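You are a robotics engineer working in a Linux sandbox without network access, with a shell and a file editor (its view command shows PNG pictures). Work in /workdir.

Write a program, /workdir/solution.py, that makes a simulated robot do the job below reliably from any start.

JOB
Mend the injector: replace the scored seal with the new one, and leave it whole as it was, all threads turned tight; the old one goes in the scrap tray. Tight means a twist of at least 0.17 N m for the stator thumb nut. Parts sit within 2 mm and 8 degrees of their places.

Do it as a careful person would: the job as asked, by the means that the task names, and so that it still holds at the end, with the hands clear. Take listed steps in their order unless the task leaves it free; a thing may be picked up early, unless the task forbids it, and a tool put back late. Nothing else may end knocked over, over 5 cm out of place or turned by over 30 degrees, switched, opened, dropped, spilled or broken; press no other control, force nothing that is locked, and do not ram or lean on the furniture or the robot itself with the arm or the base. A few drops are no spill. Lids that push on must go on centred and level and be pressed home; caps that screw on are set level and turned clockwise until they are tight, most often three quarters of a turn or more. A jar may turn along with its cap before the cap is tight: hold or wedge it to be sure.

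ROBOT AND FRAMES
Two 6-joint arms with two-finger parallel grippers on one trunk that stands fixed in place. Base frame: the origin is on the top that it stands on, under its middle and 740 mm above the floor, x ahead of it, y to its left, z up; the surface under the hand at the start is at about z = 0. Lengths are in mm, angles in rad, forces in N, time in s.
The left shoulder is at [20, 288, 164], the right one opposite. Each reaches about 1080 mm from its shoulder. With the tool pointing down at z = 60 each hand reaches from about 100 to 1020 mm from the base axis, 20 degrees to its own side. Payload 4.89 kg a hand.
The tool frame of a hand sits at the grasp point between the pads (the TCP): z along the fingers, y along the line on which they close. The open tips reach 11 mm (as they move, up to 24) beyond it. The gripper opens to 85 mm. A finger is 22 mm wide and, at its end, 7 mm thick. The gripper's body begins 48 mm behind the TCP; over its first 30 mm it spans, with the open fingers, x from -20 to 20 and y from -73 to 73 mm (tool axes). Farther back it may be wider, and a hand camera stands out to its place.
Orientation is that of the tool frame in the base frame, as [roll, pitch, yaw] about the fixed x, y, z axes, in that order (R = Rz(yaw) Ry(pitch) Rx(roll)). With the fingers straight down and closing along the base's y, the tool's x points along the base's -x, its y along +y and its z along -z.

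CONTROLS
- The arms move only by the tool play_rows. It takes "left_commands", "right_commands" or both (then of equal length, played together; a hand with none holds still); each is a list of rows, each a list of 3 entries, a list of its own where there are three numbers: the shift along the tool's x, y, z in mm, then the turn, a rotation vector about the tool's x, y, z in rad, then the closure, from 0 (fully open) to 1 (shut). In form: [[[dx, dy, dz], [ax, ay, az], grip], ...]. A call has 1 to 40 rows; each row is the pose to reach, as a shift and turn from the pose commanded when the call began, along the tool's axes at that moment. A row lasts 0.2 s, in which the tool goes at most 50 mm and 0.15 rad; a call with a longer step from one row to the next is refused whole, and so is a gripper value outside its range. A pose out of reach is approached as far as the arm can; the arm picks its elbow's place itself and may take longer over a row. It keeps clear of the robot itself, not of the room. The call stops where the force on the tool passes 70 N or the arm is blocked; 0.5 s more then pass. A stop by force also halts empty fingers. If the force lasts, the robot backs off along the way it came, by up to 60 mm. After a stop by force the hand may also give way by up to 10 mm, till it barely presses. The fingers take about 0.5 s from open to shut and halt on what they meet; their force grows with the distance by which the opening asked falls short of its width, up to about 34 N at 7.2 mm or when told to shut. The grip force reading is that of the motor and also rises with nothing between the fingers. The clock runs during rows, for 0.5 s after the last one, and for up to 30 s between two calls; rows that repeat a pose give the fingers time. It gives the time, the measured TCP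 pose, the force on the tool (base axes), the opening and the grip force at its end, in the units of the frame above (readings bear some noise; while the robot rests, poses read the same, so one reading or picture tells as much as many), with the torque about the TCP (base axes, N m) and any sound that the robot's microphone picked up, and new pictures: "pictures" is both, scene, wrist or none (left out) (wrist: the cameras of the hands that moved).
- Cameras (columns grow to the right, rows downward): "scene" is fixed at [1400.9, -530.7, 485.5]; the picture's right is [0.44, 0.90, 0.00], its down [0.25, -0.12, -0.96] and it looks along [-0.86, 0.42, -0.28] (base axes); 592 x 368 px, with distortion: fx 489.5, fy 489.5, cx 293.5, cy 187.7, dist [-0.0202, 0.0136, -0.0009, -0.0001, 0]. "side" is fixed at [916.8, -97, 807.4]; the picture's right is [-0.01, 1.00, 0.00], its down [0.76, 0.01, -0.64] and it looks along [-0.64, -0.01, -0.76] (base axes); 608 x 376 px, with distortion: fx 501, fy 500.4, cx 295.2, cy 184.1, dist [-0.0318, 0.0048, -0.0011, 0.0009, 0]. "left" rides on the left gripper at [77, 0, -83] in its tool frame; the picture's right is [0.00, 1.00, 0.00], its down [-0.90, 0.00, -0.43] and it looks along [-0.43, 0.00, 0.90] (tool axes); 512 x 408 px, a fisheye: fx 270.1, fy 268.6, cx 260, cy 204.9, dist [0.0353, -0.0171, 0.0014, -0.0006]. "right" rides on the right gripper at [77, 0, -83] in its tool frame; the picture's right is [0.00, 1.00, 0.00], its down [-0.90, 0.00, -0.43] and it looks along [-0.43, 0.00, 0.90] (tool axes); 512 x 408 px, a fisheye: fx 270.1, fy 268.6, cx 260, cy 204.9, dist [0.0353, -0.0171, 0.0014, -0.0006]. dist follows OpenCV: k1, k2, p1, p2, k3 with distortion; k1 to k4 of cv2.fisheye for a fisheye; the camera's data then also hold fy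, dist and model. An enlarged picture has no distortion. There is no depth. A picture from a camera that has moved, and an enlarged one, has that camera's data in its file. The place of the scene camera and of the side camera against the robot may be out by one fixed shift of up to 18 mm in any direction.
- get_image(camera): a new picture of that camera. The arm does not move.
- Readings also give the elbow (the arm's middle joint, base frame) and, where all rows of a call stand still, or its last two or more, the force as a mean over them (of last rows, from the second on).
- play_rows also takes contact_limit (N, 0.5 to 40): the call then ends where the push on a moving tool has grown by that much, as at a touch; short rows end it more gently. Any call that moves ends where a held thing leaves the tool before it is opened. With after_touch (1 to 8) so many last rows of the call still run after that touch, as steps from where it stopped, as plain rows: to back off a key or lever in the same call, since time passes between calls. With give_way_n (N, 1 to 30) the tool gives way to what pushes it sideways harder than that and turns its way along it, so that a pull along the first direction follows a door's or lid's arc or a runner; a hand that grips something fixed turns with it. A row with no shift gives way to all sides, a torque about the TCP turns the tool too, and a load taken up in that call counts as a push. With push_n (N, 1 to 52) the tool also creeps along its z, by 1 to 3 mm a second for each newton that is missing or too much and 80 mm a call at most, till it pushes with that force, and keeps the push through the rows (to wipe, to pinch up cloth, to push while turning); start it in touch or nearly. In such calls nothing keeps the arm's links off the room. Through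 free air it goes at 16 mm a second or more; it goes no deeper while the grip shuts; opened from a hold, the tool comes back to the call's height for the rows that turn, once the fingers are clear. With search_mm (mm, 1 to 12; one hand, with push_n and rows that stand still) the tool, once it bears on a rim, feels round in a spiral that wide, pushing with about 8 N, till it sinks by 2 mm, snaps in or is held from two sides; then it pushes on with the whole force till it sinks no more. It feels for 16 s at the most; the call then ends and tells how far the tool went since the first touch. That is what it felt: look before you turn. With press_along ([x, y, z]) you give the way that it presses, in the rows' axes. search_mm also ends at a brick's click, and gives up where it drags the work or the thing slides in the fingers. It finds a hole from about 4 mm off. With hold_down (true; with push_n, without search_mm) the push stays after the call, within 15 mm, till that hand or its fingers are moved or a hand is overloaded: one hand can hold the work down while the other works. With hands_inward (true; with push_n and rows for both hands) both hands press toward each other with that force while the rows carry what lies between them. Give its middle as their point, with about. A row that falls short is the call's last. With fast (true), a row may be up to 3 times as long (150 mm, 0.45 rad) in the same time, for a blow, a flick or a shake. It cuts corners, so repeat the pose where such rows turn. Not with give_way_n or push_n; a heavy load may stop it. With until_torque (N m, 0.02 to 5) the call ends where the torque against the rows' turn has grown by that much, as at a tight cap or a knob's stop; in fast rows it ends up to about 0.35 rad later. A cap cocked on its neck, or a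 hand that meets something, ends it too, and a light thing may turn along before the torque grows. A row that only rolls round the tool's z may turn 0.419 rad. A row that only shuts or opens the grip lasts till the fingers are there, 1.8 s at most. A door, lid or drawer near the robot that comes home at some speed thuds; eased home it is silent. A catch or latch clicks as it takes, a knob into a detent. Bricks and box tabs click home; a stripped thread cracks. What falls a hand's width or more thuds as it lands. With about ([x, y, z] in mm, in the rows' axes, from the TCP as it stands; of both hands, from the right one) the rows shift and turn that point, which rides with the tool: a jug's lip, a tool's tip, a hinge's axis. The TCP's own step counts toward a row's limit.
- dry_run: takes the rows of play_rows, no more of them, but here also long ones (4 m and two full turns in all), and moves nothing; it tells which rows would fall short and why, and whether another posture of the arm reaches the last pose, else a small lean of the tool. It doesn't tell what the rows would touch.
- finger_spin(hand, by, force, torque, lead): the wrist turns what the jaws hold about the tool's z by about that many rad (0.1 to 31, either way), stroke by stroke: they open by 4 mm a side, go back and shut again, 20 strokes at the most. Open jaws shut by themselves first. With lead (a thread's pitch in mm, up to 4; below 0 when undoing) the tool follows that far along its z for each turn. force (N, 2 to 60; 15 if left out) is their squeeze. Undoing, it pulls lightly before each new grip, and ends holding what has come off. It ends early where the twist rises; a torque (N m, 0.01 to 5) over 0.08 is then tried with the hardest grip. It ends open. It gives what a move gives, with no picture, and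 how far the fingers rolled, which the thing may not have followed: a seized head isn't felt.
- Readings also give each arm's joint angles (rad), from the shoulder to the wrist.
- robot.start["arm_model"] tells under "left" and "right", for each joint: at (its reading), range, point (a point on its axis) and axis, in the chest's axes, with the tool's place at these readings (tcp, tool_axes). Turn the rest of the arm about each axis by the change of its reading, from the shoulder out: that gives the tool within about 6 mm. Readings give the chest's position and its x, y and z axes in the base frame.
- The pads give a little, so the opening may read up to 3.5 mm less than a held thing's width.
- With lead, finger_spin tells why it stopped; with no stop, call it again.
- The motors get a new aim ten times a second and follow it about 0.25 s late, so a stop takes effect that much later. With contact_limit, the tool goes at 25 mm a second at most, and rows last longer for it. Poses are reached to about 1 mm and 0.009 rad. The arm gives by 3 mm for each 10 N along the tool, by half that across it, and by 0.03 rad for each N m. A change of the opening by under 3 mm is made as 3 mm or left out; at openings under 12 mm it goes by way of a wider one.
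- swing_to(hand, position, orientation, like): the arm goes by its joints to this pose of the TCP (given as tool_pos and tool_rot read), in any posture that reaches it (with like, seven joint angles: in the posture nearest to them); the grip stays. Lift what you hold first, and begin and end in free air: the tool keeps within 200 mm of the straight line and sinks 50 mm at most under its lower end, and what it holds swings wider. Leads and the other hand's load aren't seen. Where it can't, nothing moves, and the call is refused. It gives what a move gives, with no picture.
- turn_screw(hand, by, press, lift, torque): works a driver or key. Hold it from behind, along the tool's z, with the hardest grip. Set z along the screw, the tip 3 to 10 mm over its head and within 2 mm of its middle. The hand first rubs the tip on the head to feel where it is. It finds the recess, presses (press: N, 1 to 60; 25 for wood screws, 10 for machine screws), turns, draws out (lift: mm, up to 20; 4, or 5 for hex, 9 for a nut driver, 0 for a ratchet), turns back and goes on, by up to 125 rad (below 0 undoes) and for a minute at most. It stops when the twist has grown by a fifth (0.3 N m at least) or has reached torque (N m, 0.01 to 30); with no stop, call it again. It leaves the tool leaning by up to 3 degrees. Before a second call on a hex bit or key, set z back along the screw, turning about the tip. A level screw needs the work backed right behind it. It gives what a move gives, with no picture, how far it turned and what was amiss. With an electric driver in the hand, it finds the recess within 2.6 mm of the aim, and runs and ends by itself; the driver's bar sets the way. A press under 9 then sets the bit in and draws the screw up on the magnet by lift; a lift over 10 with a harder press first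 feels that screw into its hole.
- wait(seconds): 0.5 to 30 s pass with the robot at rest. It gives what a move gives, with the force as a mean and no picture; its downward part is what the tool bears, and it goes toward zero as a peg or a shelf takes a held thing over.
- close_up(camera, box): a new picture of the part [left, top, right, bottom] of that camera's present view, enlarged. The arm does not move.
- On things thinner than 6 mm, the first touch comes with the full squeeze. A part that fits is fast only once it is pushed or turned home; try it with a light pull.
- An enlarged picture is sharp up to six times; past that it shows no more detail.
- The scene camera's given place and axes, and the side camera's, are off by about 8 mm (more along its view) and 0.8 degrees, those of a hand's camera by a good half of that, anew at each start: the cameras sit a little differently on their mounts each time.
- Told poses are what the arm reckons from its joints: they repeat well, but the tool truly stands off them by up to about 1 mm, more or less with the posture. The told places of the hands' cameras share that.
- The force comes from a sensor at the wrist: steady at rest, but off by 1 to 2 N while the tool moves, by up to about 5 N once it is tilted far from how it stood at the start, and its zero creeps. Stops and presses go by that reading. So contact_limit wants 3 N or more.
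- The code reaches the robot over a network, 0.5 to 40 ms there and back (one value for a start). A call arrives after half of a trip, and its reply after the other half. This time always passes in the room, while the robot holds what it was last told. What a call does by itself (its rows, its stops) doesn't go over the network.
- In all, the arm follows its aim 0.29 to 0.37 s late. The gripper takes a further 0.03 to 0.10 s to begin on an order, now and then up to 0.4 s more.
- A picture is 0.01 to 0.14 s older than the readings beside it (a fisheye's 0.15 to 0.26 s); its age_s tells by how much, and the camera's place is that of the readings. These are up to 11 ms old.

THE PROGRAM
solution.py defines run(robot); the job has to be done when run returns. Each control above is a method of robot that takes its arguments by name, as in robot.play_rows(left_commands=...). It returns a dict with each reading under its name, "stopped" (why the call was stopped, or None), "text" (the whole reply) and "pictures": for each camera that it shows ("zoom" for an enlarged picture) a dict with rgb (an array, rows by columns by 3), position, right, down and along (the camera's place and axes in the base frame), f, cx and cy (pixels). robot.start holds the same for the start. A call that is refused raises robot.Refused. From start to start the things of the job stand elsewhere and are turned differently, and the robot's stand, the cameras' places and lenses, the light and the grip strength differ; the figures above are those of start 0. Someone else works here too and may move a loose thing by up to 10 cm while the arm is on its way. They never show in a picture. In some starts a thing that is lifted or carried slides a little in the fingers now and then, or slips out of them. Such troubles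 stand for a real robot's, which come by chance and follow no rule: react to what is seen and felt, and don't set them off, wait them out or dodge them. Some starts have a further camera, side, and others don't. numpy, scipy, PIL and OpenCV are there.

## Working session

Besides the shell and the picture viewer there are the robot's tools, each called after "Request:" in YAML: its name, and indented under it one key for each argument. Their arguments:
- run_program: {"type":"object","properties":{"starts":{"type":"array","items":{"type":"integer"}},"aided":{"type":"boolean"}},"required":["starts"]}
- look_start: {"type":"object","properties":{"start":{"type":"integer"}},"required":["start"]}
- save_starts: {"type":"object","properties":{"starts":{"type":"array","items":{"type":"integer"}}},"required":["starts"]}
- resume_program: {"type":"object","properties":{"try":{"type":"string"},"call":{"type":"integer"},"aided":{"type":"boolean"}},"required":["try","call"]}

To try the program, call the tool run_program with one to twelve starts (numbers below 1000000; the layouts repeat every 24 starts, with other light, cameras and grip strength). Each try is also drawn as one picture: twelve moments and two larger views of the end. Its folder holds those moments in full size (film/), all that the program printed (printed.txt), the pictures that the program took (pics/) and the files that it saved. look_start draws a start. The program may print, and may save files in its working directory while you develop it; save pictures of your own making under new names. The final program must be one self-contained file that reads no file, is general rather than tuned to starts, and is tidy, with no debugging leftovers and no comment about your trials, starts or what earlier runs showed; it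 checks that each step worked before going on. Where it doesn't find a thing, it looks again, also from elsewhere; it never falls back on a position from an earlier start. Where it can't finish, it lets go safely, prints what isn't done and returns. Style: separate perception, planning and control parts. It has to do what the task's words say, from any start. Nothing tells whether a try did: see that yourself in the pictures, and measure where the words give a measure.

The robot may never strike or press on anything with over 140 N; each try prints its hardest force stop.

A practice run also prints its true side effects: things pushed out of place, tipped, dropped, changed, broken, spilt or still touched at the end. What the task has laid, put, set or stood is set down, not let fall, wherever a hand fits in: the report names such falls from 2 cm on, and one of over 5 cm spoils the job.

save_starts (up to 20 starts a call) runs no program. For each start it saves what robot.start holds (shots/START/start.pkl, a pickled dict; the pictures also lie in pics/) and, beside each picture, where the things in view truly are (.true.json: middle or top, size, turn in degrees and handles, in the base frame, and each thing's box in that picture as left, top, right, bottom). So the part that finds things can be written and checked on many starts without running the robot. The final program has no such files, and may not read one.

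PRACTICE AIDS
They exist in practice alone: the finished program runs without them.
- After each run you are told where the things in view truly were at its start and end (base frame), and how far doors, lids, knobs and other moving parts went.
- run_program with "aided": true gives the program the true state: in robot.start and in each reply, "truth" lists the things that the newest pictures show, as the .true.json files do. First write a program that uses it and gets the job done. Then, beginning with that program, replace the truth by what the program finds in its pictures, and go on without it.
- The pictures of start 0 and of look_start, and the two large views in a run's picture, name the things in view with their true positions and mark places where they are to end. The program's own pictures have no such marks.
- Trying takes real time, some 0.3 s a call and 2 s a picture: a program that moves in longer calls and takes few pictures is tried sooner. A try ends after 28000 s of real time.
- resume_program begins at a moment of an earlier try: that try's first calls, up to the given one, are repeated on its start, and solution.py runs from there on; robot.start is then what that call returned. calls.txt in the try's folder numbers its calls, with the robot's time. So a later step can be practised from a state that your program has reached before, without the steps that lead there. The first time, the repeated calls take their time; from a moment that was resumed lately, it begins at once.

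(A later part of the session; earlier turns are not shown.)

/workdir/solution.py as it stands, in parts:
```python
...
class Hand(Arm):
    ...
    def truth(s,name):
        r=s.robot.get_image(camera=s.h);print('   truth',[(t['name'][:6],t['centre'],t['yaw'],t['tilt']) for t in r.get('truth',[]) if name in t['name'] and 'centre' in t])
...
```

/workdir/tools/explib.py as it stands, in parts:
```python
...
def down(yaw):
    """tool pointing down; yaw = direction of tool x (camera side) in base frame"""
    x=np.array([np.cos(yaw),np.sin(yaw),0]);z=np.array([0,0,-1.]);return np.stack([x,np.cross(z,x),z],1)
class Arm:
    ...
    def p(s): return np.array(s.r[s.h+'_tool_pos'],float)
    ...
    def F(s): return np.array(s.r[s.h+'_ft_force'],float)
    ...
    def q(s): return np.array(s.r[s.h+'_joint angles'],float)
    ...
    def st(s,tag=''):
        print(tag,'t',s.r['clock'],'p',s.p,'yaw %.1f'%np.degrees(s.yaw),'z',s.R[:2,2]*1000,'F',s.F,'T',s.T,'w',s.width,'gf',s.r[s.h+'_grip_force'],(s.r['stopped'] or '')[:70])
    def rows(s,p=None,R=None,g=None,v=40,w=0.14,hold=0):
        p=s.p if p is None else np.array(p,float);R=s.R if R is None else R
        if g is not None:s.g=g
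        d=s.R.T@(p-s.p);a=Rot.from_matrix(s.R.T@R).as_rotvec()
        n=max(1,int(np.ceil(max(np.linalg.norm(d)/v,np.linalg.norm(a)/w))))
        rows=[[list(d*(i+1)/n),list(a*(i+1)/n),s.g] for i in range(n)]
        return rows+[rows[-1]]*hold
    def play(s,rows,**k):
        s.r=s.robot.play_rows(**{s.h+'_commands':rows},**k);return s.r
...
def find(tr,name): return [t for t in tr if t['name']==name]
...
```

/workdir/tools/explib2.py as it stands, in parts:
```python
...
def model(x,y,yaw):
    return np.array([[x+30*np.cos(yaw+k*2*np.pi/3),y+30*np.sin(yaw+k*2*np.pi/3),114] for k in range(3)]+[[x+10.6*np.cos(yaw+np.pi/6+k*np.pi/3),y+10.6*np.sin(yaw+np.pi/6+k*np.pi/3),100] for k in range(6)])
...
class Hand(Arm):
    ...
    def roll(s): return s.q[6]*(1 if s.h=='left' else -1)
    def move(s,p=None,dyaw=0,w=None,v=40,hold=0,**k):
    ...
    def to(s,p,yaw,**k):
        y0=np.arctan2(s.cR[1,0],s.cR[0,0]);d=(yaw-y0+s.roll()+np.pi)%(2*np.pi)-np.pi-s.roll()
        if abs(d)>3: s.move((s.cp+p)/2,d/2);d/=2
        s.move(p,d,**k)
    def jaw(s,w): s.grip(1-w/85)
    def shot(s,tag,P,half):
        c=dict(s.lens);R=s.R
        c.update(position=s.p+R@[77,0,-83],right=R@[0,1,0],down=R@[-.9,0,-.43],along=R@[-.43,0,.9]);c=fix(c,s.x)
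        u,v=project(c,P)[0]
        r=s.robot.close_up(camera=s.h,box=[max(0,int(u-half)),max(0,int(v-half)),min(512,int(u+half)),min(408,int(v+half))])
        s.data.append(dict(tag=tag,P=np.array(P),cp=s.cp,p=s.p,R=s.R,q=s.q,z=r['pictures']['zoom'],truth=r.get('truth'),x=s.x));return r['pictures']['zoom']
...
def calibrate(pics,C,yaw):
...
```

```bash
cd /workdir; sed -E 's/ yaw [-0-9.]+ z \[[^]]*\]//; s/stopped in row ([0-9]+) \(left hand\): /STOP\1 /; s/ +/ /g' runs/013_start0/printed.txt | cut -c1-140 | head -72; grep -n . runs/013_start0/calls.txt | awk -F: '{print $2}' | awk '$2>505 && $2<511 || $2>370 && $2<385'
```

```text
 stator (317.84-104.1j) 232.3 10.54464476516426
set t 260.4 p [ 480.2 -100.2 47.9] F [ 0.5 -0.4 -5.2] T [0.07 0.05 0.02] w 33.6 gf 31.9 STOP8 the force on the tool changed by as much
 seal (216.99+36.47j) 51.5 [7.56 7.63 7.64]
sealgrip t 288.4 p [216.6 39. 24.4] F [0.6 0.2 0.6] T [-0.01 0.06 0. ] w 32.0 gf 33.3 
 seal (318.2-104.26j) 52.4 [7.59 7.7 7.68]
corr [-0.36 0.16] -0.006513575239405656
 seal (317.88-104.01j) 52.0 [7.55 7.65 7.64]
seal 98 t 296.0 p [ 316.6 -101.8 98.4] F [ 0.2 0.4 -0.2] T [-0.03 0.03 0.01] w 32.0 gf 33.2 
seal 96 t 297.2 p [ 316.9 -102. 96.4] F [-0.4 0.4 -0.3] T [-0.05 -0.05 0.01] w 32.0 gf 33.7 
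seal 94 t 298.5 p [ 316.8 -101.9 94.2] F [-0.2 0.7 0.2] T [-0.09 -0.03 0.01] w 32.0 gf 33.1 
seal 92 t 299.7 p [ 316.6 -101.9 93.9] F [-1.5 2.2 4.5] T [-0.12 -0.04 0.02] w 32.0 gf 33.3 
seal 90 t 300.9 p [ 316.4 -102. 93.6] F [-1.8 3.4 9.4] T [-0.16 -0.01 0. ] w 32.0 gf 32.9 
seal 88 t 302.1 p [ 316.6 -101.9 92.1] F [-1.5 2.9 9.5] T [-0.1 0.02 0.01] w 32.0 gf 33.5 
seal 86 t 303.3 p [ 316.5 -101.9 91.4] F [-2.7 3.5 14. ] T [-0.02 -0.06 -0.02] w 32.0 gf 33.5 
seal 84 t 304.5 p [ 316.5 -101.9 91.4] F [-3. 4. 16.5] T [ 0.03 -0.12 -0.02] w 32.0 gf 33.1 
 truth [('new se', [318.0, -105.0, 71.0], 22.0, 0)]
 seal (317.94-104.53j) 52.0 [7.58 7.64 7.65]
 stator (481.3-102.67j) 232.5 10.577675825156144
 stator (317.85-103.68j) 232.6 10.631444527824685
corr [-0.01 -0.42] -0.009279711047316397
stator off 2.0 t 323.4 p [ 319.3 -102.3 145. ] F [-0.6 0. -4.1] T [ 0.03 -0.03 0.01] w 33.6 gf 31.3 STOP7 the force on the tool changed by a
stator off 1.5 t 327.4 p [ 317.9 -102.4 144.1] F [ 0.2 -0.2 -5.5] T [0.07 0.05 0. ] w 33.6 gf 31.4 STOP8 the force on the tool changed by as
stator off 1.0 t 331.4 p [ 317.7 -102.6 137.7] F [-1.9 -2.6 -4.4] T [-0.14 0.04 -0.08] w 33.6 gf 31.5 
stator off 0.5 t 335.8 p [ 317.3 -102.5 137.8] F [ 0. 0. -4.8] T [0.01 0.03 0.01] w 33.6 gf 31.9 
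stator t 343.4 p [ 316.3 -102.3 109.3] F [ 0.2 -0.3 -5.1] T [0.06 0.03 0.03] w 33.6 gf 31.9 STOP23 the force on the tool changed by as muc
 truth [('valve ', [317.0, -104.0, 81.0], 142.0, 0)]
 stator (317.43-103.75j) 232.5 10.551586049354466
 nut (array([330.79, 18.91]), np.float64(3.410530766391283), np.float64(1.0))
 nut (array([ 299.5, -126.9]), np.float64(3.4450054281860045), np.float64(1.0))
corr [-0.53 -0.51]
nut off 2.5 t 359.7 p [ 300.7 -128.2 139.7] F [-0.5 0.2 -0.3] T [0. 0.02 0.01] w 23.2 gf 19.4 STOP7 the force on the tool changed by as much
 up t 360.7 p [ 300.6 -127.9 144.3] F [ 0.1 -0.7 -0.8] T [0.1 0. 0. ] w 23.2 gf 19.6 
nut off 2.0 t 363.9 p [ 299.2 -128.2 132.9] F [-0.3 0.2 0.2] T [-0.04 0.08 -0.03] w 23.2 gf 19.7 STOP9 the force on the tool changed by as m
 up t 364.9 p [ 299.2 -128.2 132.9] F [-0.2 0. -0.4] T [-0.02 0.11 -0.02] w 23.2 gf 19.6 STOP2 the force on the tool changed by as much
nut off 1.5 t 367.9 p [ 299. -128.1 134.8] F [-0.9 0.4 0.1] T [-0.05 -0.07 0.02] w 23.2 gf 19.2 STOP8 the force on the tool changed by as mu
 up t 369.0 p [ 299.2 -128.2 134.9] F [ 0.3 0.5 -0.7] T [-0.05 0.03 0.01] w 23.2 gf 19.8 STOP3 the force on the tool changed by as much
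nut off 1.0 t 371.9 p [ 299. -128. 135.1] F [ 0.4 0.1 -0.1] T [0.04 0.12 0.01] w 23.2 gf 19.7 STOP8 the force on the tool changed by as much
 up t 372.9 p [ 299. -128. 135.1] F [ 0.9 0.1 -0.4] T [0. 0.15 0.01] w 23.2 gf 19.4 STOP3 the force on the tool changed by as much
nut off 0.5 t 375.9 p [ 298.9 -127.9 135.3] F [-0.1 0. 0.9] T [ 0.04 -0.03 0.02] w 23.2 gf 19.5 STOP8 the force on the tool changed by as mu
 up t 376.9 p [ 298.9 -127.9 135.3] F [-0.2 0.4 0. ] T [ 0.01 -0.01 0.02] w 23.2 gf 19.6 STOP3 the force on the tool changed by as much
nut on t 379.6 p [ 298.6 -127.4 137.4] F [ 0.6 0.7 -0.3] T [-0.06 0.02 0.02] w 23.2 gf 19.5 STOP7 the force on the tool changed by as much
 truth [('stator', [299.0, -128.0, 105.0], 96.0, 0), ('stator', [386.0, -1.0, 15.0], 101.0, 0), ('stator', [440.0, -26.0, 15.0], 96.0, 0)]
on 0 -2.85 t 386.9 p [ 298.8 -127.7 136.3] F [ 0.7 -0.5 -0.4] T [0.02 0. 0.02] w 23.2 gf 20.0 
on 1 -2.85 t 396.5 p [ 298.8 -128. 135.5] F [ 2.6 -1.3 -0.3] T [-0.04 -0.06 0.04] w 23.2 gf 19.0 
on 2 -2.85 t 406.7 p [ 298.5 -127.8 134.3] F [0.3 0.4 0.2] T [-0.01 0.03 0.02] w 23.7 gf 19.5 
on 3 1.02 t 414.1 p [ 298.7 -127.9 133.9] F [ 0.7 -0.1 0.3] T [ 0.02 0.03 -0.02] w 23.7 gf 19.9 STOP6 the torque grew by the amount asked; t
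left joints allow a turn about the tool's z of: [4.014, -1.92] | STOP6 the torque grew by the amount asked; the commanded pose is now the me
 truth [('stator', [299.0, -128.0, 102.0], 87.0, 0), ('stator', [386.0, -1.0, 15.0], 101.0, 0), ('stator', [440.0, -26.0, 15.0], 96.0, 0)]
 tight 0.983 t 416.7 p [ 298.7 -127.9 134. ] F [ 0.2 0.7 -0.3] T [-0.06 0.03 0.02] w 23.7 gf 33.4 
 tight 0.958 t 417.9 p [ 298.7 -127.9 133.9] F [-0.3 0.5 0.5] T [-0.04 -0.01 0.01] w 23.7 gf 33.3 
 tight 0.922 t 419.1 p [ 298.7 -127.9 133.9] F [-0.1 0.6 0. ] T [-0.07 0. 0.02] w 23.7 gf 32.6 
 tight 0.895 t 420.3 p [ 298.7 -127.9 133.9] F [ 0.1 0.6 -0.2] T [-0.07 0.02 0.02] w 23.7 gf 33.2 
 tight 0.867 t 421.5 p [ 298.7 -127.9 133.9] F [-0.2 -0.3 0. ] T [ 0.06 -0.04 0.01] w 23.7 gf 32.9 
 tight 0.831 t 422.7 p [ 298.7 -127.9 133.9] F [-0.3 0.5 -0.1] T [-0.05 -0.03 0.01] w 23.7 gf 32.9 
 tight 0.806 t 423.9 p [ 298.7 -127.9 133.9] F [ 0.5 -0.4 -0.1] T [0.07 0.08 0. ] w 23.7 gf 32.7 
 tight 0.775 t 425.1 p [ 298.7 -127.9 133.9] F [ 0.3 -0.4 -0.3] T [0.09 0.06 0. ] w 23.7 gf 32.9 
 truth [('stator', [299.0, -128.0, 102.0], 73.0, 0), ('stator', [386.0, -1.0, 15.0], 101.0, 0), ('stator', [440.0, -26.0, 15.0], 96.0, 0)]
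 nut (array([385.74, -0.76]), np.float64(3.419698917708006), np.float64(1.0))
 nut (array([ 347.01, -107.91]), np.float64(3.4467178102674465), np.float64(1.0))
corr [0.13 0.01]
nut on t 442.9 p [ 347.1 -108.3 132.6] F [ 0.4 -0.5 0.3] T [0.03 0.06 0.03] w 23.2 gf 19.3 STOP10 the force on the tool changed by as muc
 truth [('stator', [299.0, -128.0, 102.0], 73.0, 0), ('stator', [347.0, -109.0, 105.0], 98.0, 0), ('stator', [440.0, -26.0, 15.0], 96.0, 0)]
on 0 -2.85 t 451.3 p [ 347. -108. 132.2] F [ 0.2 -0.3 0.5] T [0.06 0.02 0. ] w 23.2 gf 19.5 
on 1 -2.85 t 460.6 p [ 346.8 -108. 130.8] F [-2.6 2.3 0.8] T [-0.07 0.08 0.01] w 23.2 gf 19.0 
on 2 -2.85 t 469.2 p [ 346.8 -108. 130.4] F [0.4 0.1 0.5] T [-0.01 0.05 0.01] w 23.7 gf 19.0 
on 3 -2.85 t 477.4 p [ 347.4 -108.3 129.1] F [-0.3 -0.2 -0.3] T [-0.04 0.03 0.02] w 23.7 gf 18.8 
on 4 -2.85 t 486.0 p [ 346.9 -108. 128.1] F [-0.2 -0.1 0.3] T [ 0. -0.02 0. ] w 24.0 gf 19.2 
on 5 -2.85 t 495.8 p [ 347. -108.2 127.1] F [0.2 0.1 0.5] T [-0.01 0.04 0. ] w 24.0 gf 19.2 
on 6 -0.65 t 509.2 p [ 346.9 -107.7 126.8] F [0.4 1.2 0.2] T [-0.03 0.07 0.03] w 23.2 gf 18.4 STOP25 the torque grew by the amount asked; th
left joints allow a turn about the tool's z of: [2.269, -3.665] | STOP25 the torque grew by the amount asked; the commanded pose is now the 
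 truth [('stator', [299.0, -128.0, 102.0], 73.0, 0), ('stator', [347.0, -109.0, 99.0], 106.0, 0), ('stator', [440.0, -26.0, 15.0], 96.0, 0)]
 tight -0.737 t 511.4 p [ 347. -107.7 126.8] F [0.2 0.1 0. ] T [0.01 0.02 0.05] w 23.2 gf 32.7 
184 371.9 s play_rows
185 372.9 s play_rows
186 373.8 s play_rows
187 375.9 s play_rows
188 376.9 s play_rows
189 377.7 s play_rows
190 379.6 s play_rows
191 379.6 s get_image
192 383.4 s play_rows
240 509.2 s play_rows
241 509.2 s get_image
242 510.2 s play_rows
```

```bash
cd /workdir
cat > exp.py <<'E'
def run(robot):
    tr=robot.start['truth']
    t=find(tr,'valve stator')[0];C=np.array(t['centre']);yaw=np.radians(t['yaw']+90)
    b=Hand(robot,'right');b.move(b.p+[100,-15,150])
    a=Hand(robot,'left')
    a.move([C[0],C[1],330]);pics=[]
    for y,off,z in ((0.9,0,160),(-.5,-35,200),(-2.8,0,150),(-1.5,20,150)):
        a.to(np.array([C[0],C[1],z])+down(np.pi+y)[:,0]*off,np.pi+y,hold=2);pics.append(a.shot('cal',[C[0],C[1],107],85))
    x=calibrate(pics,C,yaw);a.x=x[:6];C=x[6:8];yaw=x[8];N=model(*x[6:])[:3];k=0
    def ny(name='stator thumb nut'):
        t=min(find(robot.get_image(camera='left')['truth'],name),key=lambda t:np.linalg.norm(np.array(t['centre'])-N[0]));return t['yaw'],t['centre'],t['tilt']
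    a.move([*N[k,:2],160],w=36);a.move([*N[k,:2],126.5],v=5,contact_limit=6,hold=2);a.jaw(0);print(ny(),a.r['left_grip_force'])
    for T in (.1,.15,.2,.25,.3,.4):
        a.jaw(34);a.jaw(0);q=a.roll()
        a.play([[[0,0,0],[0,0,-.02*(j+1)],a.g] for j in range(10)],until_torque=T);print('undo',T,bool(a.r['stopped']),round(a.roll()-q,3),a.T[2],ny()[0])
        if not a.r['stopped']:break
    a.play([[[0,0,0],[0,0,-.1*(j+1)],a.g] for j in range(10)]);print(ny())
    for T in (.1,.15,.2,.25,.3,.4,.5,.6,.8,1.2):
        a.jaw(34);a.jaw(0);q=a.roll();t0=a.T[2]
        a.play([[[0,0,0],[0,0,.03*(j+1)],a.g] for j in range(40)],until_torque=T);print('do',T,bool(a.r['stopped']),round(np.degrees(a.roll()-q)),t0,a.T[2],ny()[0],[k for k in a.r if not k.startswith(('left','right','chest')) and k not in('stopped','text','clock','pictures','truth')])
        if not a.r['stopped']:break
    a.cp=a.p;a.cR=down(a.yaw);a.jaw(34);a.jaw(0);print(ny('valve stator'))
    for i in range(7):
        a.move(a.cp+[0,0,2],hold=2);print('pull',a.p[2],a.F[2],ny('valve stator'))
    a.move(a.cp-[0,0,12],v=2);a.jaw(36);a.move(a.cp+[0,0,50])
E
cat tools/explib.py tools/explib2.py exp.py > solution.py
```

```text
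(no output)
```

Request:
run_program:
  starts: [20,24,44]
  aided: true

```text
start 20: the program ran to its end; ended at 98 s after 74 calls; force stops 0; side effects: none; picture: runs/014_start20/film.png
truly, at the start (base frame, mm): new seal middle [397.0, -155.0, 4.0], turned -135.0 degrees; valve stator middle [279.0, -123.0, 81.0], turned -84.0 degrees; stator thumb nut middle [309.0, -119.0, 99.0], turned -84.0 degrees; stator thumb nut middle [261.0, -98.0, 99.0], turned -84.0 degrees; stator thumb nut middle [267.0, -150.0, 99.0], turned -84.0 degrees; scrap top [246.0, 95.0, 4.0], turned -84.0 degrees; leaflet middle [617.0, 7.0, 133.0], turned -88.0 degrees; amber bottle middle [624.0, 316.0, 50.0], turned -93.0 degrees; lint free wipes box middle [714.0, -529.0, 35.0], turned -77.0 degrees
truly, at the end (base frame, mm): new seal middle [397.0, -155.0, 4.0], turned -135.0 degrees; valve stator middle [279.0, -123.0, 81.0], turned -84.0 degrees; stator thumb nut middle [309.0, -119.0, 99.0], turned -101.0 degrees; stator thumb nut middle [261.0, -98.0, 99.0], turned -84.0 degrees; stator thumb nut middle [267.0, -150.0, 99.0], turned -84.0 degrees; scrap top [246.0, 95.0, 4.0], turned -84.0 degrees; injector body middle [279.0, -123.0, 49.0], turned -84.0 degrees; scrap tray middle [246.0, 95.0, 13.0], turned -84.0 degrees; leaflet middle [617.0, 7.0, 133.0], turned -88.0 degrees
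cal [  -6.68    0.84    6.35    0.99    0.12    4.22  279.04 -121.86    0.1 ] 36 0.07080816814479458
cal [  -6.69    0.83    6.35    0.93    0.18    4.17  279.04 -121.86    0.1 ] 36 0.07092959645513082
cal [  -6.68    0.83    6.35    0.93    0.14    4.21  279.04 -121.86    0.1 ] 36 0.070659465547472
(-84.0, [309.0, -119.0, 99.0], 0) 40.4
undo 0.1 True 0.011 0.12 -83.0
undo 0.15 False 0.204 -0.04 -72.0
(-15.0, [309.0, -119.0, 99.0], 0)
do 0.1 True -63 -0.03 -0.1 -77.0 ['stopped in row 37 (left hand)']
do 0.15 True -4 -0.09 -0.11 -81.0 ['stopped in row 3 (left hand)']
do 0.2 True -3 -0.08 -0.17 -84.0 ['stopped in row 3 (left hand)']
do 0.25 True -21 -0.04 -0.12 -90.0 ['stopped in row 13 (left hand)']
do 0.3 True -1 -0.02 -0.23 -92.0 ['stopped in row 3 (left hand)']
do 0.4 True -5 -0.04 -0.09 -94.0 ['stopped in row 4 (left hand)']
do 0.5 False -68 0.07 0.37 -101.0 []
(-84.0, [279.0, -123.0, 81.0], 0)
pull 126.2 -4.5 (-84.0, [279.0, -123.0, 81.0], 0)
pull 126.3 -10.7 (-84.0, [279.0, -123.0, 81.0], 0)
pull 126.3 -17.8 (-84.0, [279.0, -123.0, 81.0], 0)
pull 127.1 -21.8 (-84.0, [279.0, -123.0, 81.0], 0)
pull 128.9 -23.3 (-84.0, [279.0, -123.0, 81.0], 0)
pull 130.9 -23.6 (-84.0, [279.0, -123.0, 81.0], 0)
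pull 132.9 -23.0 (-84.0, [279.0, -123.0, 81.0], 0)

start 24: the program ran to its end; ended at 95 s after 78 calls; force stops 0; side effects: none; picture: runs/014_start24/film.png
truly, at the start (base frame, mm): new seal middle [217.0, 36.0, 4.0], turned 21.0 degrees; valve stator middle [317.0, -105.0, 81.0], turned 142.0 degrees; stator thumb nut middle [299.0, -128.0, 99.0], turned 142.0 degrees; stator thumb nut middle [347.0, -109.0, 99.0], turned 142.0 degrees; stator thumb nut middle [306.0, -77.0, 99.0], turned 142.0 degrees; scrap top [497.0, -231.0, 4.0], turned 142.0 degrees; leaflet middle [242.0, -275.0, 133.0], turned 131.0 degrees; scrap tray middle [497.0, -231.0, 13.0], turned 142.0 degrees; injector body middle [317.0, -105.0, 49.0], turned 142.0 degrees; amber bottle middle [394.0, -658.0, 50.0], turned 133.0 degrees
truly, at the end (base frame, mm): new seal middle [217.0, 36.0, 4.0], turned 21.0 degrees; valve stator middle [316.0, -105.0, 81.0], turned 141.0 degrees; stator thumb nut middle [297.0, -128.0, 99.0], turned 124.0 degrees; stator thumb nut middle [346.0, -109.0, 99.0], turned 141.0 degrees; stator thumb nut middle [305.0, -77.0, 99.0], turned 141.0 degrees; scrap top [497.0, -231.0, 4.0], turned 142.0 degrees; injector body middle [316.0, -105.0, 49.0], turned 141.0 degrees; leaflet middle [242.0, -275.0, 133.0], turned 131.0 degrees; scrap tray middle [497.0, -231.0, 13.0], turned 142.0 degrees
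cal [  -7.22   -2.52   -2.     -6.53    4.4    -4.08  317.25 -104.14    4.06] 35 0.07749571444117723
cal [  -7.24   -2.52   -2.     -6.53    4.49   -4.14  317.25 -104.14    4.06] 35 0.0765085891122026
cal [  -7.24   -2.51   -1.99   -6.52    4.49   -4.14  317.25 -104.14    4.06] 35 0.07672730939300892
(142.0, [299.0, -128.0, 99.0], 0) 42.9
undo 0.1 True 0.021 0.23 142.0
undo 0.15 True 0.019 0.22 142.0
undo 0.2 False 0.197 -0.02 153.0
(-150.0, [299.0, -128.0, 99.0], 0)
do 0.1 True -62 0.01 -0.12 148.0 ['stopped in row 37 (left hand)']
do 0.15 True -2 -0.02 -0.14 146.0 ['stopped in row 3 (left hand)']
do 0.2 True -3 0.01 -0.16 143.0 ['stopped in row 3 (left hand)']
do 0.25 True -4 0.06 -0.18 139.0 ['stopped in row 3 (left hand)']
do 0.3 True -6 0.05 -0.06 135.0 ['stopped in row 5 (left hand)']
do 0.4 True -5 -0.01 -0.11 132.0 ['stopped in row 4 (left hand)']
do 0.5 False -68 0.06 0.33 125.0 []
(142.0, [317.0, -105.0, 81.0], 0)
pull 127.7 -2.1 (142.0, [317.0, -105.0, 81.0], 0)
pull 127.7 -8.0 (142.0, [317.0, -105.0, 81.0], 0)
pull 127.7 -12.1 (142.0, [317.0, -105.0, 81.0], 0)
pull 128.0 -16.2 (142.0, [317.0, -104.0, 81.0], 0)
pull 128.7 -18.0 (142.0, [317.0, -104.0, 81.0], 0)
pull 129.6 -20.4 (141.0, [317.0, -103.0, 82.0], 1)
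pull 131.3 -23.4 (141.0, [317.0, -103.0, 82.0], 1)

start 44: the program ran to its end; ended at 96 s after 78 calls; force stops 0; side effects: none; picture: runs/014_start44/film.png
truly, at the start (base frame, mm): new seal middle [397.0, -155.0, 4.0], turned -135.0 degrees; valve stator middle [279.0, -122.0, 81.0], turned -84.0 degrees; stator thumb nut middle [309.0, -119.0, 99.0], turned -84.0 degrees; stator thumb nut middle [261.0, -98.0, 99.0], turned -84.0 degrees; stator thumb nut middle [267.0, -150.0, 99.0], turned -84.0 degrees; scrap top [246.0, 95.0, 4.0], turned -84.0 degrees; leaflet middle [617.0, 8.0, 133.0], turned -88.0 degrees; scrap tray middle [246.0, 95.0, 13.0], turned -84.0 degrees; amber bottle middle [624.0, 317.0, 50.0], turned -93.0 degrees; lint free wipes box middle [715.0, -528.0, 35.0], turned -77.0 degrees; injector body middle [279.0, -122.0, 49.0], turned -84.0 degrees
truly, at the end (base frame, mm): new seal middle [397.0, -155.0, 4.0], turned -135.0 degrees; valve stator middle [279.0, -122.0, 81.0], turned -84.0 degrees; stator thumb nut middle [309.0, -119.0, 99.0], turned -100.0 degrees; stator thumb nut middle [261.0, -98.0, 99.0], turned -84.0 degrees; stator thumb nut middle [267.0, -150.0, 99.0], turned -84.0 degrees; scrap top [246.0, 95.0, 4.0], turned -84.0 degrees; injector body middle [279.0, -122.0, 49.0], turned -84.0 degrees; scrap tray middle [246.0, 95.0, 13.0], turned -84.0 degrees; leaflet middle [617.0, 8.0, 133.0], turned -88.0 degrees
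cal [   5.44    4.57   -0.01  -12.31    9.39    2.9   279.07 -122.2     0.11] 36 0.1081522293060922
cal [   5.45    4.57   -0.02  -12.31    9.29    2.89  279.07 -122.21    0.11] 36 0.10807003903777389
cal [   5.46    4.57   -0.02  -12.3     9.25    2.91  279.07 -122.2     0.11] 36 0.10796834439754405
(-84.0, [309.0, -119.0, 99.0], 0) 35.0
undo 0.1 True 0.013 0.15 -83.0
undo 0.15 True 0.016 0.14 -82.0
undo 0.2 False 0.193 0.02 -71.0
(-14.0, [309.0, -119.0, 99.0], 0)
do 0.1 True -64 0.02 -0.05 -78.0 ['stopped in row 38 (left hand)']
do 0.15 True -3 0.06 -0.12 -80.0 ['stopped in row 3 (left hand)']
do 0.2 True -3 0.05 -0.12 -83.0 ['stopped in row 3 (left hand)']
do 0.25 True -24 -0.02 -0.17 -93.0 ['stopped in row 16 (left hand)']
do 0.3 True -1 0.02 -0.16 -93.0 ['stopped in row 3 (left hand)']
do 0.4 True -3 0.0 -0.05 -94.0 ['stopped in row 3 (left hand)']
do 0.5 False -68 0.03 0.34 -100.0 []
(-84.0, [279.0, -122.0, 81.0], 0)
pull 126.6 -6.0 (-84.0, [279.0, -122.0, 81.0], 0)
pull 126.6 -12.5 (-84.0, [279.0, -122.0, 81.0], 0)
pull 126.6 -17.7 (-84.0, [279.0, -122.0, 81.0], 0)
pull 127.4 -22.7 (-84.0, [279.0, -122.0, 81.0], 0)
pull 129.1 -23.4 (-84.0, [279.0, -122.0, 81.0], 0)
pull 138.2 0.4 (-84.0, [279.0, -122.0, 81.0], 0)
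pull 139.8 0.7 (-84.0, [279.0, -122.0, 81.0], 0)
```

```bash
cd /workdir
cat > exp.py <<'E'
def run(robot):
    arms={h:Arm(robot,h) for h in('left','right')};cmd={};n=24
    for h,a in arms.items():
        W0=a.p+[0,0,242];W=np.r_[W0[:2],700.];d=np.array([200,0])-W[:2]
        yaw=np.arctan2(-d[1],-d[0]);tilt=np.clip(np.arctan2(np.linalg.norm(d)+60,700)-np.radians(15),0,.6)
        roll=a.q[6]*(1 if h=='left' else -1);goal=np.clip((roll+yaw-a.yaw+np.pi)%(2*np.pi)-np.pi,-2.8,2.8);dy=goal-roll;rows=[]
        for i in range(1,n+1):
            R=down(a.yaw+dy*i/n)@Rot.from_rotvec([0,-tilt*(i/n)**2,0]).as_matrix();p=W0+(W-W0)*min(1,2.5*i/n)+242*R[:,2]
            rows.append([list(a.R.T@(p-a.p)),list(Rot.from_matrix(a.R.T@R).as_rotvec()),0])
        try: a.play(rows[:12]);a.play([[list(a.R.T@(a0+R0@np.array(r[0])-a.p)),list(Rot.from_matrix(a.R.T@R0@Rot.from_rotvec(r[1]).as_matrix()).as_rotvec()),0] for a0,R0 in [(Arm(robot,h).p,Arm(robot,h).R)] for r in rows[12:]+rows[-1:]*2]);
        except robot.Refused as e:print(e)
        if a.r['stopped']:a.st()
    pics={};truth={}
    for c in robot.start['pictures']:
        r=robot.get_image(camera=c);pics[c]=r['pictures'][c]
        for t in r['truth']+robot.start['truth']:truth[t['name']]=t
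    pickle.dump((pics,truth,a.r,robot.start),open('survey.pkl','wb'))
E
cat tools/explib.py exp.py > solution.py
```

```text
(no output)
```

Request:
run_program:
  starts: [24,25,26,27,28,29,30,31,32,33,34,35]
  aided: true

```text
start 24: the program ran to its end; ended at 13 s after 8 calls; force stops 0; side effects: none; picture: runs/015_start24/film.png
truly, at the start (base frame, mm): new seal middle [217.0, 36.0, 4.0], turned 21.0 degrees; valve stator middle [317.0, -105.0, 81.0], turned 142.0 degrees; stator thumb nut middle [299.0, -128.0, 99.0], turned 142.0 degrees; stator thumb nut middle [347.0, -109.0, 99.0], turned 142.0 degrees; stator thumb nut middle [306.0, -77.0, 99.0], turned 142.0 degrees; scrap top [497.0, -231.0, 4.0], turned 142.0 degrees; leaflet middle [242.0, -275.0, 133.0], turned 131.0 degrees; scrap tray middle [497.0, -231.0, 13.0], turned 142.0 degrees; injector body middle [317.0, -105.0, 49.0], turned 142.0 degrees; amber bottle middle [394.0, -658.0, 50.0], turned 133.0 degrees
truly, at the end (base frame, mm): new seal middle [217.0, 36.0, 4.0], turned 21.0 degrees; valve stator middle [317.0, -105.0, 81.0], turned 142.0 degrees; stator thumb nut middle [299.0, -128.0, 99.0], turned 142.0 degrees; stator thumb nut middle [347.0, -109.0, 99.0], turned 142.0 degrees; stator thumb nut middle [306.0, -77.0, 99.0], turned 142.0 degrees; scrap top [497.0, -231.0, 4.0], turned 142.0 degrees; leaflet middle [242.0, -275.0, 133.0], turned 131.0 degrees

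start 25: the program ran to its end; ended at 13 s after 8 calls; force stops 0; side effects: none; picture: runs/015_start25/film.png
truly, at the start (base frame, mm): new seal middle [46.0, 156.0, 4.0], turned 132.0 degrees; valve stator middle [119.0, 44.0, 81.0], turned 98.0 degrees; stator thumb nut middle [89.0, 40.0, 99.0], turned 98.0 degrees; stator thumb nut middle [138.0, 21.0, 99.0], turned 98.0 degrees; stator thumb nut middle [130.0, 72.0, 99.0], turned 98.0 degrees; scrap top [160.0, -172.0, 4.0], turned 98.0 degrees
truly, at the end (base frame, mm): new seal middle [46.0, 156.0, 4.0], turned 132.0 degrees; valve stator middle [119.0, 44.0, 81.0], turned 98.0 degrees; stator thumb nut middle [89.0, 40.0, 99.0], turned 98.0 degrees; stator thumb nut middle [138.0, 21.0, 99.0], turned 98.0 degrees; stator thumb nut middle [130.0, 72.0, 99.0], turned 98.0 degrees; scrap top [160.0, -172.0, 4.0], turned 98.0 degrees

start 26: the program ran to its end; ended at 13 s after 8 calls; force stops 0; side effects: none; picture: runs/015_start26/film.png
truly, at the start (base frame, mm): new seal middle [156.0, -247.0, 4.0], turned 120.0 degrees; valve stator middle [168.0, -128.0, 81.0], turned -89.0 degrees; stator thumb nut middle [198.0, -127.0, 99.0], turned -89.0 degrees; stator thumb nut middle [153.0, -102.0, 99.0], turned -89.0 degrees; stator thumb nut middle [154.0, -154.0, 99.0], turned -89.0 degrees; scrap top [154.0, 92.0, 4.0], turned -89.0 degrees; lint free wipes box middle [568.0, -569.0, 35.0], turned -82.0 degrees; leaflet middle [397.0, -215.0, 133.0], turned -83.0 degrees; amber bottle middle [564.0, -854.0, 88.0], turned -8.0 degrees; chemical jar middle [435.0, -867.0, 43.0], turned 8.0 degrees
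truly, at the end (base frame, mm): new seal middle [156.0, -247.0, 4.0], turned 120.0 degrees; valve stator middle [168.0, -128.0, 81.0], turned -89.0 degrees; stator thumb nut middle [198.0, -127.0, 99.0], turned -89.0 degrees; stator thumb nut middle [153.0, -102.0, 99.0], turned -89.0 degrees; stator thumb nut middle [154.0, -154.0, 99.0], turned -89.0 degrees; scrap top [154.0, 92.0, 4.0], turned -89.0 degrees; leaflet middle [397.0, -215.0, 133.0], turned -83.0 degrees

start 27: the program ran to its end; ended at 13 s after 8 calls; force stops 0; side effects: none; picture: runs/015_start27/film.png
truly, at the start (base frame, mm): new seal middle [275.0, -210.0, 4.0], turned -161.0 degrees; valve stator middle [177.0, -44.0, 81.0], turned -58.0 degrees; stator thumb nut middle [202.0, -28.0, 99.0], turned -58.0 degrees; stator thumb nut middle [150.0, -30.0, 99.0], turned -58.0 degrees; stator thumb nut middle [178.0, -74.0, 99.0], turned -58.0 degrees; scrap top [52.0, 137.0, 4.0], turned -58.0 degrees; leaflet middle [506.0, 39.0, 133.0], turned -43.0 degrees; chemical jar middle [782.0, -545.0, 43.0], turned 39.0 degrees; amber bottle middle [887.0, -468.0, 88.0], turned 23.0 degrees; lint free wipes box middle [746.0, -221.0, 35.0], turned -51.0 degrees
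truly, at the end (base frame, mm): new seal middle [275.0, -210.0, 4.0], turned -161.0 degrees; valve stator middle [177.0, -44.0, 81.0], turned -58.0 degrees; stator thumb nut middle [202.0, -28.0, 99.0], turned -58.0 degrees; stator thumb nut middle [150.0, -30.0, 99.0], turned -58.0 degrees; stator thumb nut middle [178.0, -74.0, 99.0], turned -58.0 degrees; scrap top [52.0, 137.0, 4.0], turned -58.0 degrees; leaflet middle [506.0, 39.0, 133.0], turned -43.0 degrees

start 28: the program ran to its end; ended at 13 s after 8 calls; force stops 0; side effects: none; picture: runs/015_start28/film.png
truly, at the start (base frame, mm): new seal middle [178.0, 211.0, 4.0], turned -123.0 degrees; valve stator middle [85.0, 135.0, 81.0], turned 96.0 degrees; stator thumb nut middle [55.0, 132.0, 99.0], turned 96.0 degrees; stator thumb nut middle [103.0, 111.0, 99.0], turned 96.0 degrees; stator thumb nut middle [97.0, 163.0, 99.0], turned 96.0 degrees; scrap top [118.0, -82.0, 4.0], turned 96.0 degrees
truly, at the end (base frame, mm): new seal middle [178.0, 211.0, 4.0], turned -123.0 degrees; valve stator middle [85.0, 135.0, 81.0], turned 96.0 degrees; stator thumb nut middle [55.0, 132.0, 99.0], turned 96.0 degrees; stator thumb nut middle [103.0, 111.0, 99.0], turned 96.0 degrees; stator thumb nut middle [97.0, 163.0, 99.0], turned 96.0 degrees; scrap top [118.0, -82.0, 4.0], turned 96.0 degrees

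start 29: the program ran to its end; ended at 13 s after 8 calls; force stops 0; side effects: none; picture: runs/015_start29/film.png
truly, at the start (base frame, mm): new seal middle [375.0, 110.0, 4.0], turned -176.0 degrees; valve stator middle [339.0, -60.0, 81.0], turned 123.0 degrees; stator thumb nut middle [314.0, -76.0, 99.0], turned 123.0 degrees; stator thumb nut middle [366.0, -73.0, 99.0], turned 123.0 degrees; stator thumb nut middle [337.0, -30.0, 99.0], turned 123.0 degrees; scrap top [468.0, -238.0, 4.0], turned 123.0 degrees; leaflet middle [151.0, -244.0, 133.0], turned 127.0 degrees; injector body middle [339.0, -60.0, 49.0], turned 123.0 degrees; scrap tray middle [468.0, -238.0, 13.0], turned 123.0 degrees
truly, at the end (base frame, mm): new seal middle [375.0, 110.0, 4.0], turned -176.0 degrees; valve stator middle [339.0, -60.0, 81.0], turned 123.0 degrees; stator thumb nut middle [314.0, -76.0, 99.0], turned 123.0 degrees; stator thumb nut middle [366.0, -73.0, 99.0], turned 123.0 degrees; stator thumb nut middle [337.0, -30.0, 99.0], turned 123.0 degrees; scrap top [468.0, -238.0, 4.0], turned 123.0 degrees; leaflet middle [151.0, -244.0, 133.0], turned 127.0 degrees; injector body middle [339.0, -60.0, 49.0], turned 123.0 degrees

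start 30: the program ran to its end; ended at 13 s after 8 calls; force stops 0; side effects: none; picture: runs/015_start30/film.png
truly, at the start (base frame, mm): new seal middle [146.0, 50.0, 4.0], turned 63.0 degrees; valve stator middle [124.0, -80.0, 81.0], turned 134.0 degrees; stator thumb nut middle [102.0, -101.0, 99.0], turned 134.0 degrees; stator thumb nut middle [153.0, -89.0, 99.0], turned 134.0 degrees; stator thumb nut middle [117.0, -51.0, 99.0], turned 134.0 degrees; scrap top [284.0, -232.0, 4.0], turned 134.0 degrees
truly, at the end (base frame, mm): new seal middle [146.0, 50.0, 4.0], turned 63.0 degrees; valve stator middle [124.0, -80.0, 81.0], turned 134.0 degrees; stator thumb nut middle [102.0, -101.0, 99.0], turned 134.0 degrees; stator thumb nut middle [153.0, -89.0, 99.0], turned 134.0 degrees; stator thumb nut middle [117.0, -51.0, 99.0], turned 134.0 degrees; scrap top [284.0, -232.0, 4.0], turned 134.0 degrees

start 31: the program ran to its end; ended at 13 s after 8 calls; force stops 0; side effects: none; picture: runs/015_start31/film.png
truly, at the start (base frame, mm): new seal middle [507.0, 19.0, 4.0], turned 104.0 degrees; valve stator middle [317.0, 94.0, 81.0], turned 34.0 degrees; stator thumb nut middle [300.0, 119.0, 99.0], turned 34.0 degrees; stator thumb nut middle [304.0, 67.0, 99.0], turned 34.0 degrees; stator thumb nut middle [347.0, 97.0, 99.0], turned 34.0 degrees; scrap top [141.0, -38.0, 4.0], turned 34.0 degrees; leaflet middle [279.0, 345.0, 133.0], turned 42.0 degrees; injector body middle [317.0, 94.0, 49.0], turned 34.0 degrees
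truly, at the end (base frame, mm): new seal middle [507.0, 19.0, 4.0], turned 104.0 degrees; valve stator middle [317.0, 94.0, 81.0], turned 34.0 degrees; stator thumb nut middle [300.0, 119.0, 99.0], turned 34.0 degrees; stator thumb nut middle [304.0, 67.0, 99.0], turned 34.0 degrees; stator thumb nut middle [347.0, 97.0, 99.0], turned 34.0 degrees; scrap top [141.0, -38.0, 4.0], turned 34.0 degrees; leaflet middle [279.0, 345.0, 133.0], turned 42.0 degrees; injector body middle [317.0, 94.0, 49.0], turned 34.0 degrees

start 32: the program ran to its end; ended at 13 s after 8 calls; force stops 0; side effects: none; picture: runs/015_start32/film.png
truly, at the start (base frame, mm): new seal middle [187.0, -298.0, 4.0], turned -11.0 degrees; valve stator middle [268.0, -105.0, 81.0], turned -80.0 degrees; stator thumb nut middle [298.0, -100.0, 99.0], turned -80.0 degrees; stator thumb nut middle [249.0, -82.0, 99.0], turned -80.0 degrees; stator thumb nut middle [258.0, -133.0, 99.0], turned -80.0 degrees; scrap top [222.0, 110.0, 4.0], turned -80.0 degrees; leaflet middle [576.0, -173.0, 133.0], turned -89.0 degrees; lint free wipes box middle [727.0, -484.0, 35.0], turned -73.0 degrees; injector body middle [268.0, -105.0, 49.0], turned -80.0 degrees
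truly, at the end (base frame, mm): new seal middle [187.0, -298.0, 4.0], turned -11.0 degrees; valve stator middle [268.0, -105.0, 81.0], turned -80.0 degrees; stator thumb nut middle [298.0, -100.0, 99.0], turned -80.0 degrees; stator thumb nut middle [249.0, -82.0, 99.0], turned -80.0 degrees; stator thumb nut middle [258.0, -133.0, 99.0], turned -80.0 degrees; scrap top [222.0, 110.0, 4.0], turned -80.0 degrees; leaflet middle [576.0, -173.0, 133.0], turned -89.0 degrees

start 33: the program ran to its end; ended at 13 s after 8 calls; force stops 0; side effects: none; picture: runs/015_start33/film.png
truly, at the start (base frame, mm): new seal middle [54.0, -96.0, 4.0], turned -16.0 degrees; valve stator middle [198.0, 124.0, 81.0], turned -121.0 degrees; stator thumb nut middle [224.0, 109.0, 99.0], turned -121.0 degrees; stator thumb nut middle [199.0, 154.0, 99.0], turned -121.0 degrees; stator thumb nut middle [172.0, 110.0, 99.0], turned -121.0 degrees; scrap top [303.0, 318.0, 4.0], turned -121.0 degrees; leaflet middle [419.0, 103.0, 133.0], turned -116.0 degrees; injector body middle [198.0, 124.0, 49.0], turned -121.0 degrees; scrap tray middle [303.0, 318.0, 13.0], turned -121.0 degrees
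truly, at the end (base frame, mm): new seal middle [54.0, -96.0, 4.0], turned -16.0 degrees; valve stator middle [198.0, 124.0, 81.0], turned -121.0 degrees; stator thumb nut middle [224.0, 109.0, 99.0], turned -121.0 degrees; stator thumb nut middle [199.0, 154.0, 99.0], turned -121.0 degrees; stator thumb nut middle [172.0, 110.0, 99.0], turned -121.0 degrees; scrap top [303.0, 318.0, 4.0], turned -121.0 degrees; leaflet middle [419.0, 103.0, 133.0], turned -116.0 degrees

start 34: the program ran to its end; ended at 13 s after 8 calls; force stops 0; side effects: none; picture: runs/015_start34/film.png
truly, at the start (base frame, mm): new seal middle [97.0, 236.0, 4.0], turned 91.0 degrees; valve stator middle [143.0, 52.0, 81.0], turned 90.0 degrees; stator thumb nut middle [113.0, 52.0, 99.0], turned 90.0 degrees; stator thumb nut middle [158.0, 26.0, 99.0], turned 90.0 degrees; stator thumb nut middle [158.0, 78.0, 99.0], turned 90.0 degrees; scrap top [153.0, -168.0, 4.0], turned 90.0 degrees; leaflet middle [523.0, 838.0, 133.0], turned -180.0 degrees
truly, at the end (base frame, mm): new seal middle [97.0, 236.0, 4.0], turned 91.0 degrees; valve stator middle [143.0, 52.0, 81.0], turned 90.0 degrees; stator thumb nut middle [113.0, 52.0, 99.0], turned 90.0 degrees; stator thumb nut middle [158.0, 26.0, 99.0], turned 90.0 degrees; stator thumb nut middle [158.0, 78.0, 99.0], turned 90.0 degrees; scrap top [153.0, -168.0, 4.0], turned 90.0 degrees

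start 35: the program ran to its end; ended at 13 s after 8 calls; force stops 0; side effects: none; picture: runs/015_start35/film.png
truly, at the start (base frame, mm): new seal middle [145.0, 48.0, 4.0], turned 121.0 degrees; valve stator middle [174.0, 180.0, 81.0], turned -124.0 degrees; stator thumb nut middle [199.0, 163.0, 99.0], turned -124.0 degrees; stator thumb nut middle [176.0, 209.0, 99.0], turned -124.0 degrees; stator thumb nut middle [147.0, 167.0, 99.0], turned -124.0 degrees; scrap top [290.0, 367.0, 4.0], turned -124.0 degrees; leaflet middle [443.0, 125.0, 133.0], turned -114.0 degrees; amber bottle middle [722.0, 289.0, 50.0], turned -133.0 degrees
truly, at the end (base frame, mm): new seal middle [145.0, 48.0, 4.0], turned 121.0 degrees; valve stator middle [174.0, 180.0, 81.0], turned -124.0 degrees; stator thumb nut middle [199.0, 163.0, 99.0], turned -124.0 degrees; stator thumb nut middle [176.0, 209.0, 99.0], turned -124.0 degrees; stator thumb nut middle [147.0, 167.0, 99.0], turned -124.0 degrees; scrap top [290.0, 367.0, 4.0], turned -124.0 degrees; leaflet middle [443.0, 125.0, 133.0], turned -114.0 degrees
```

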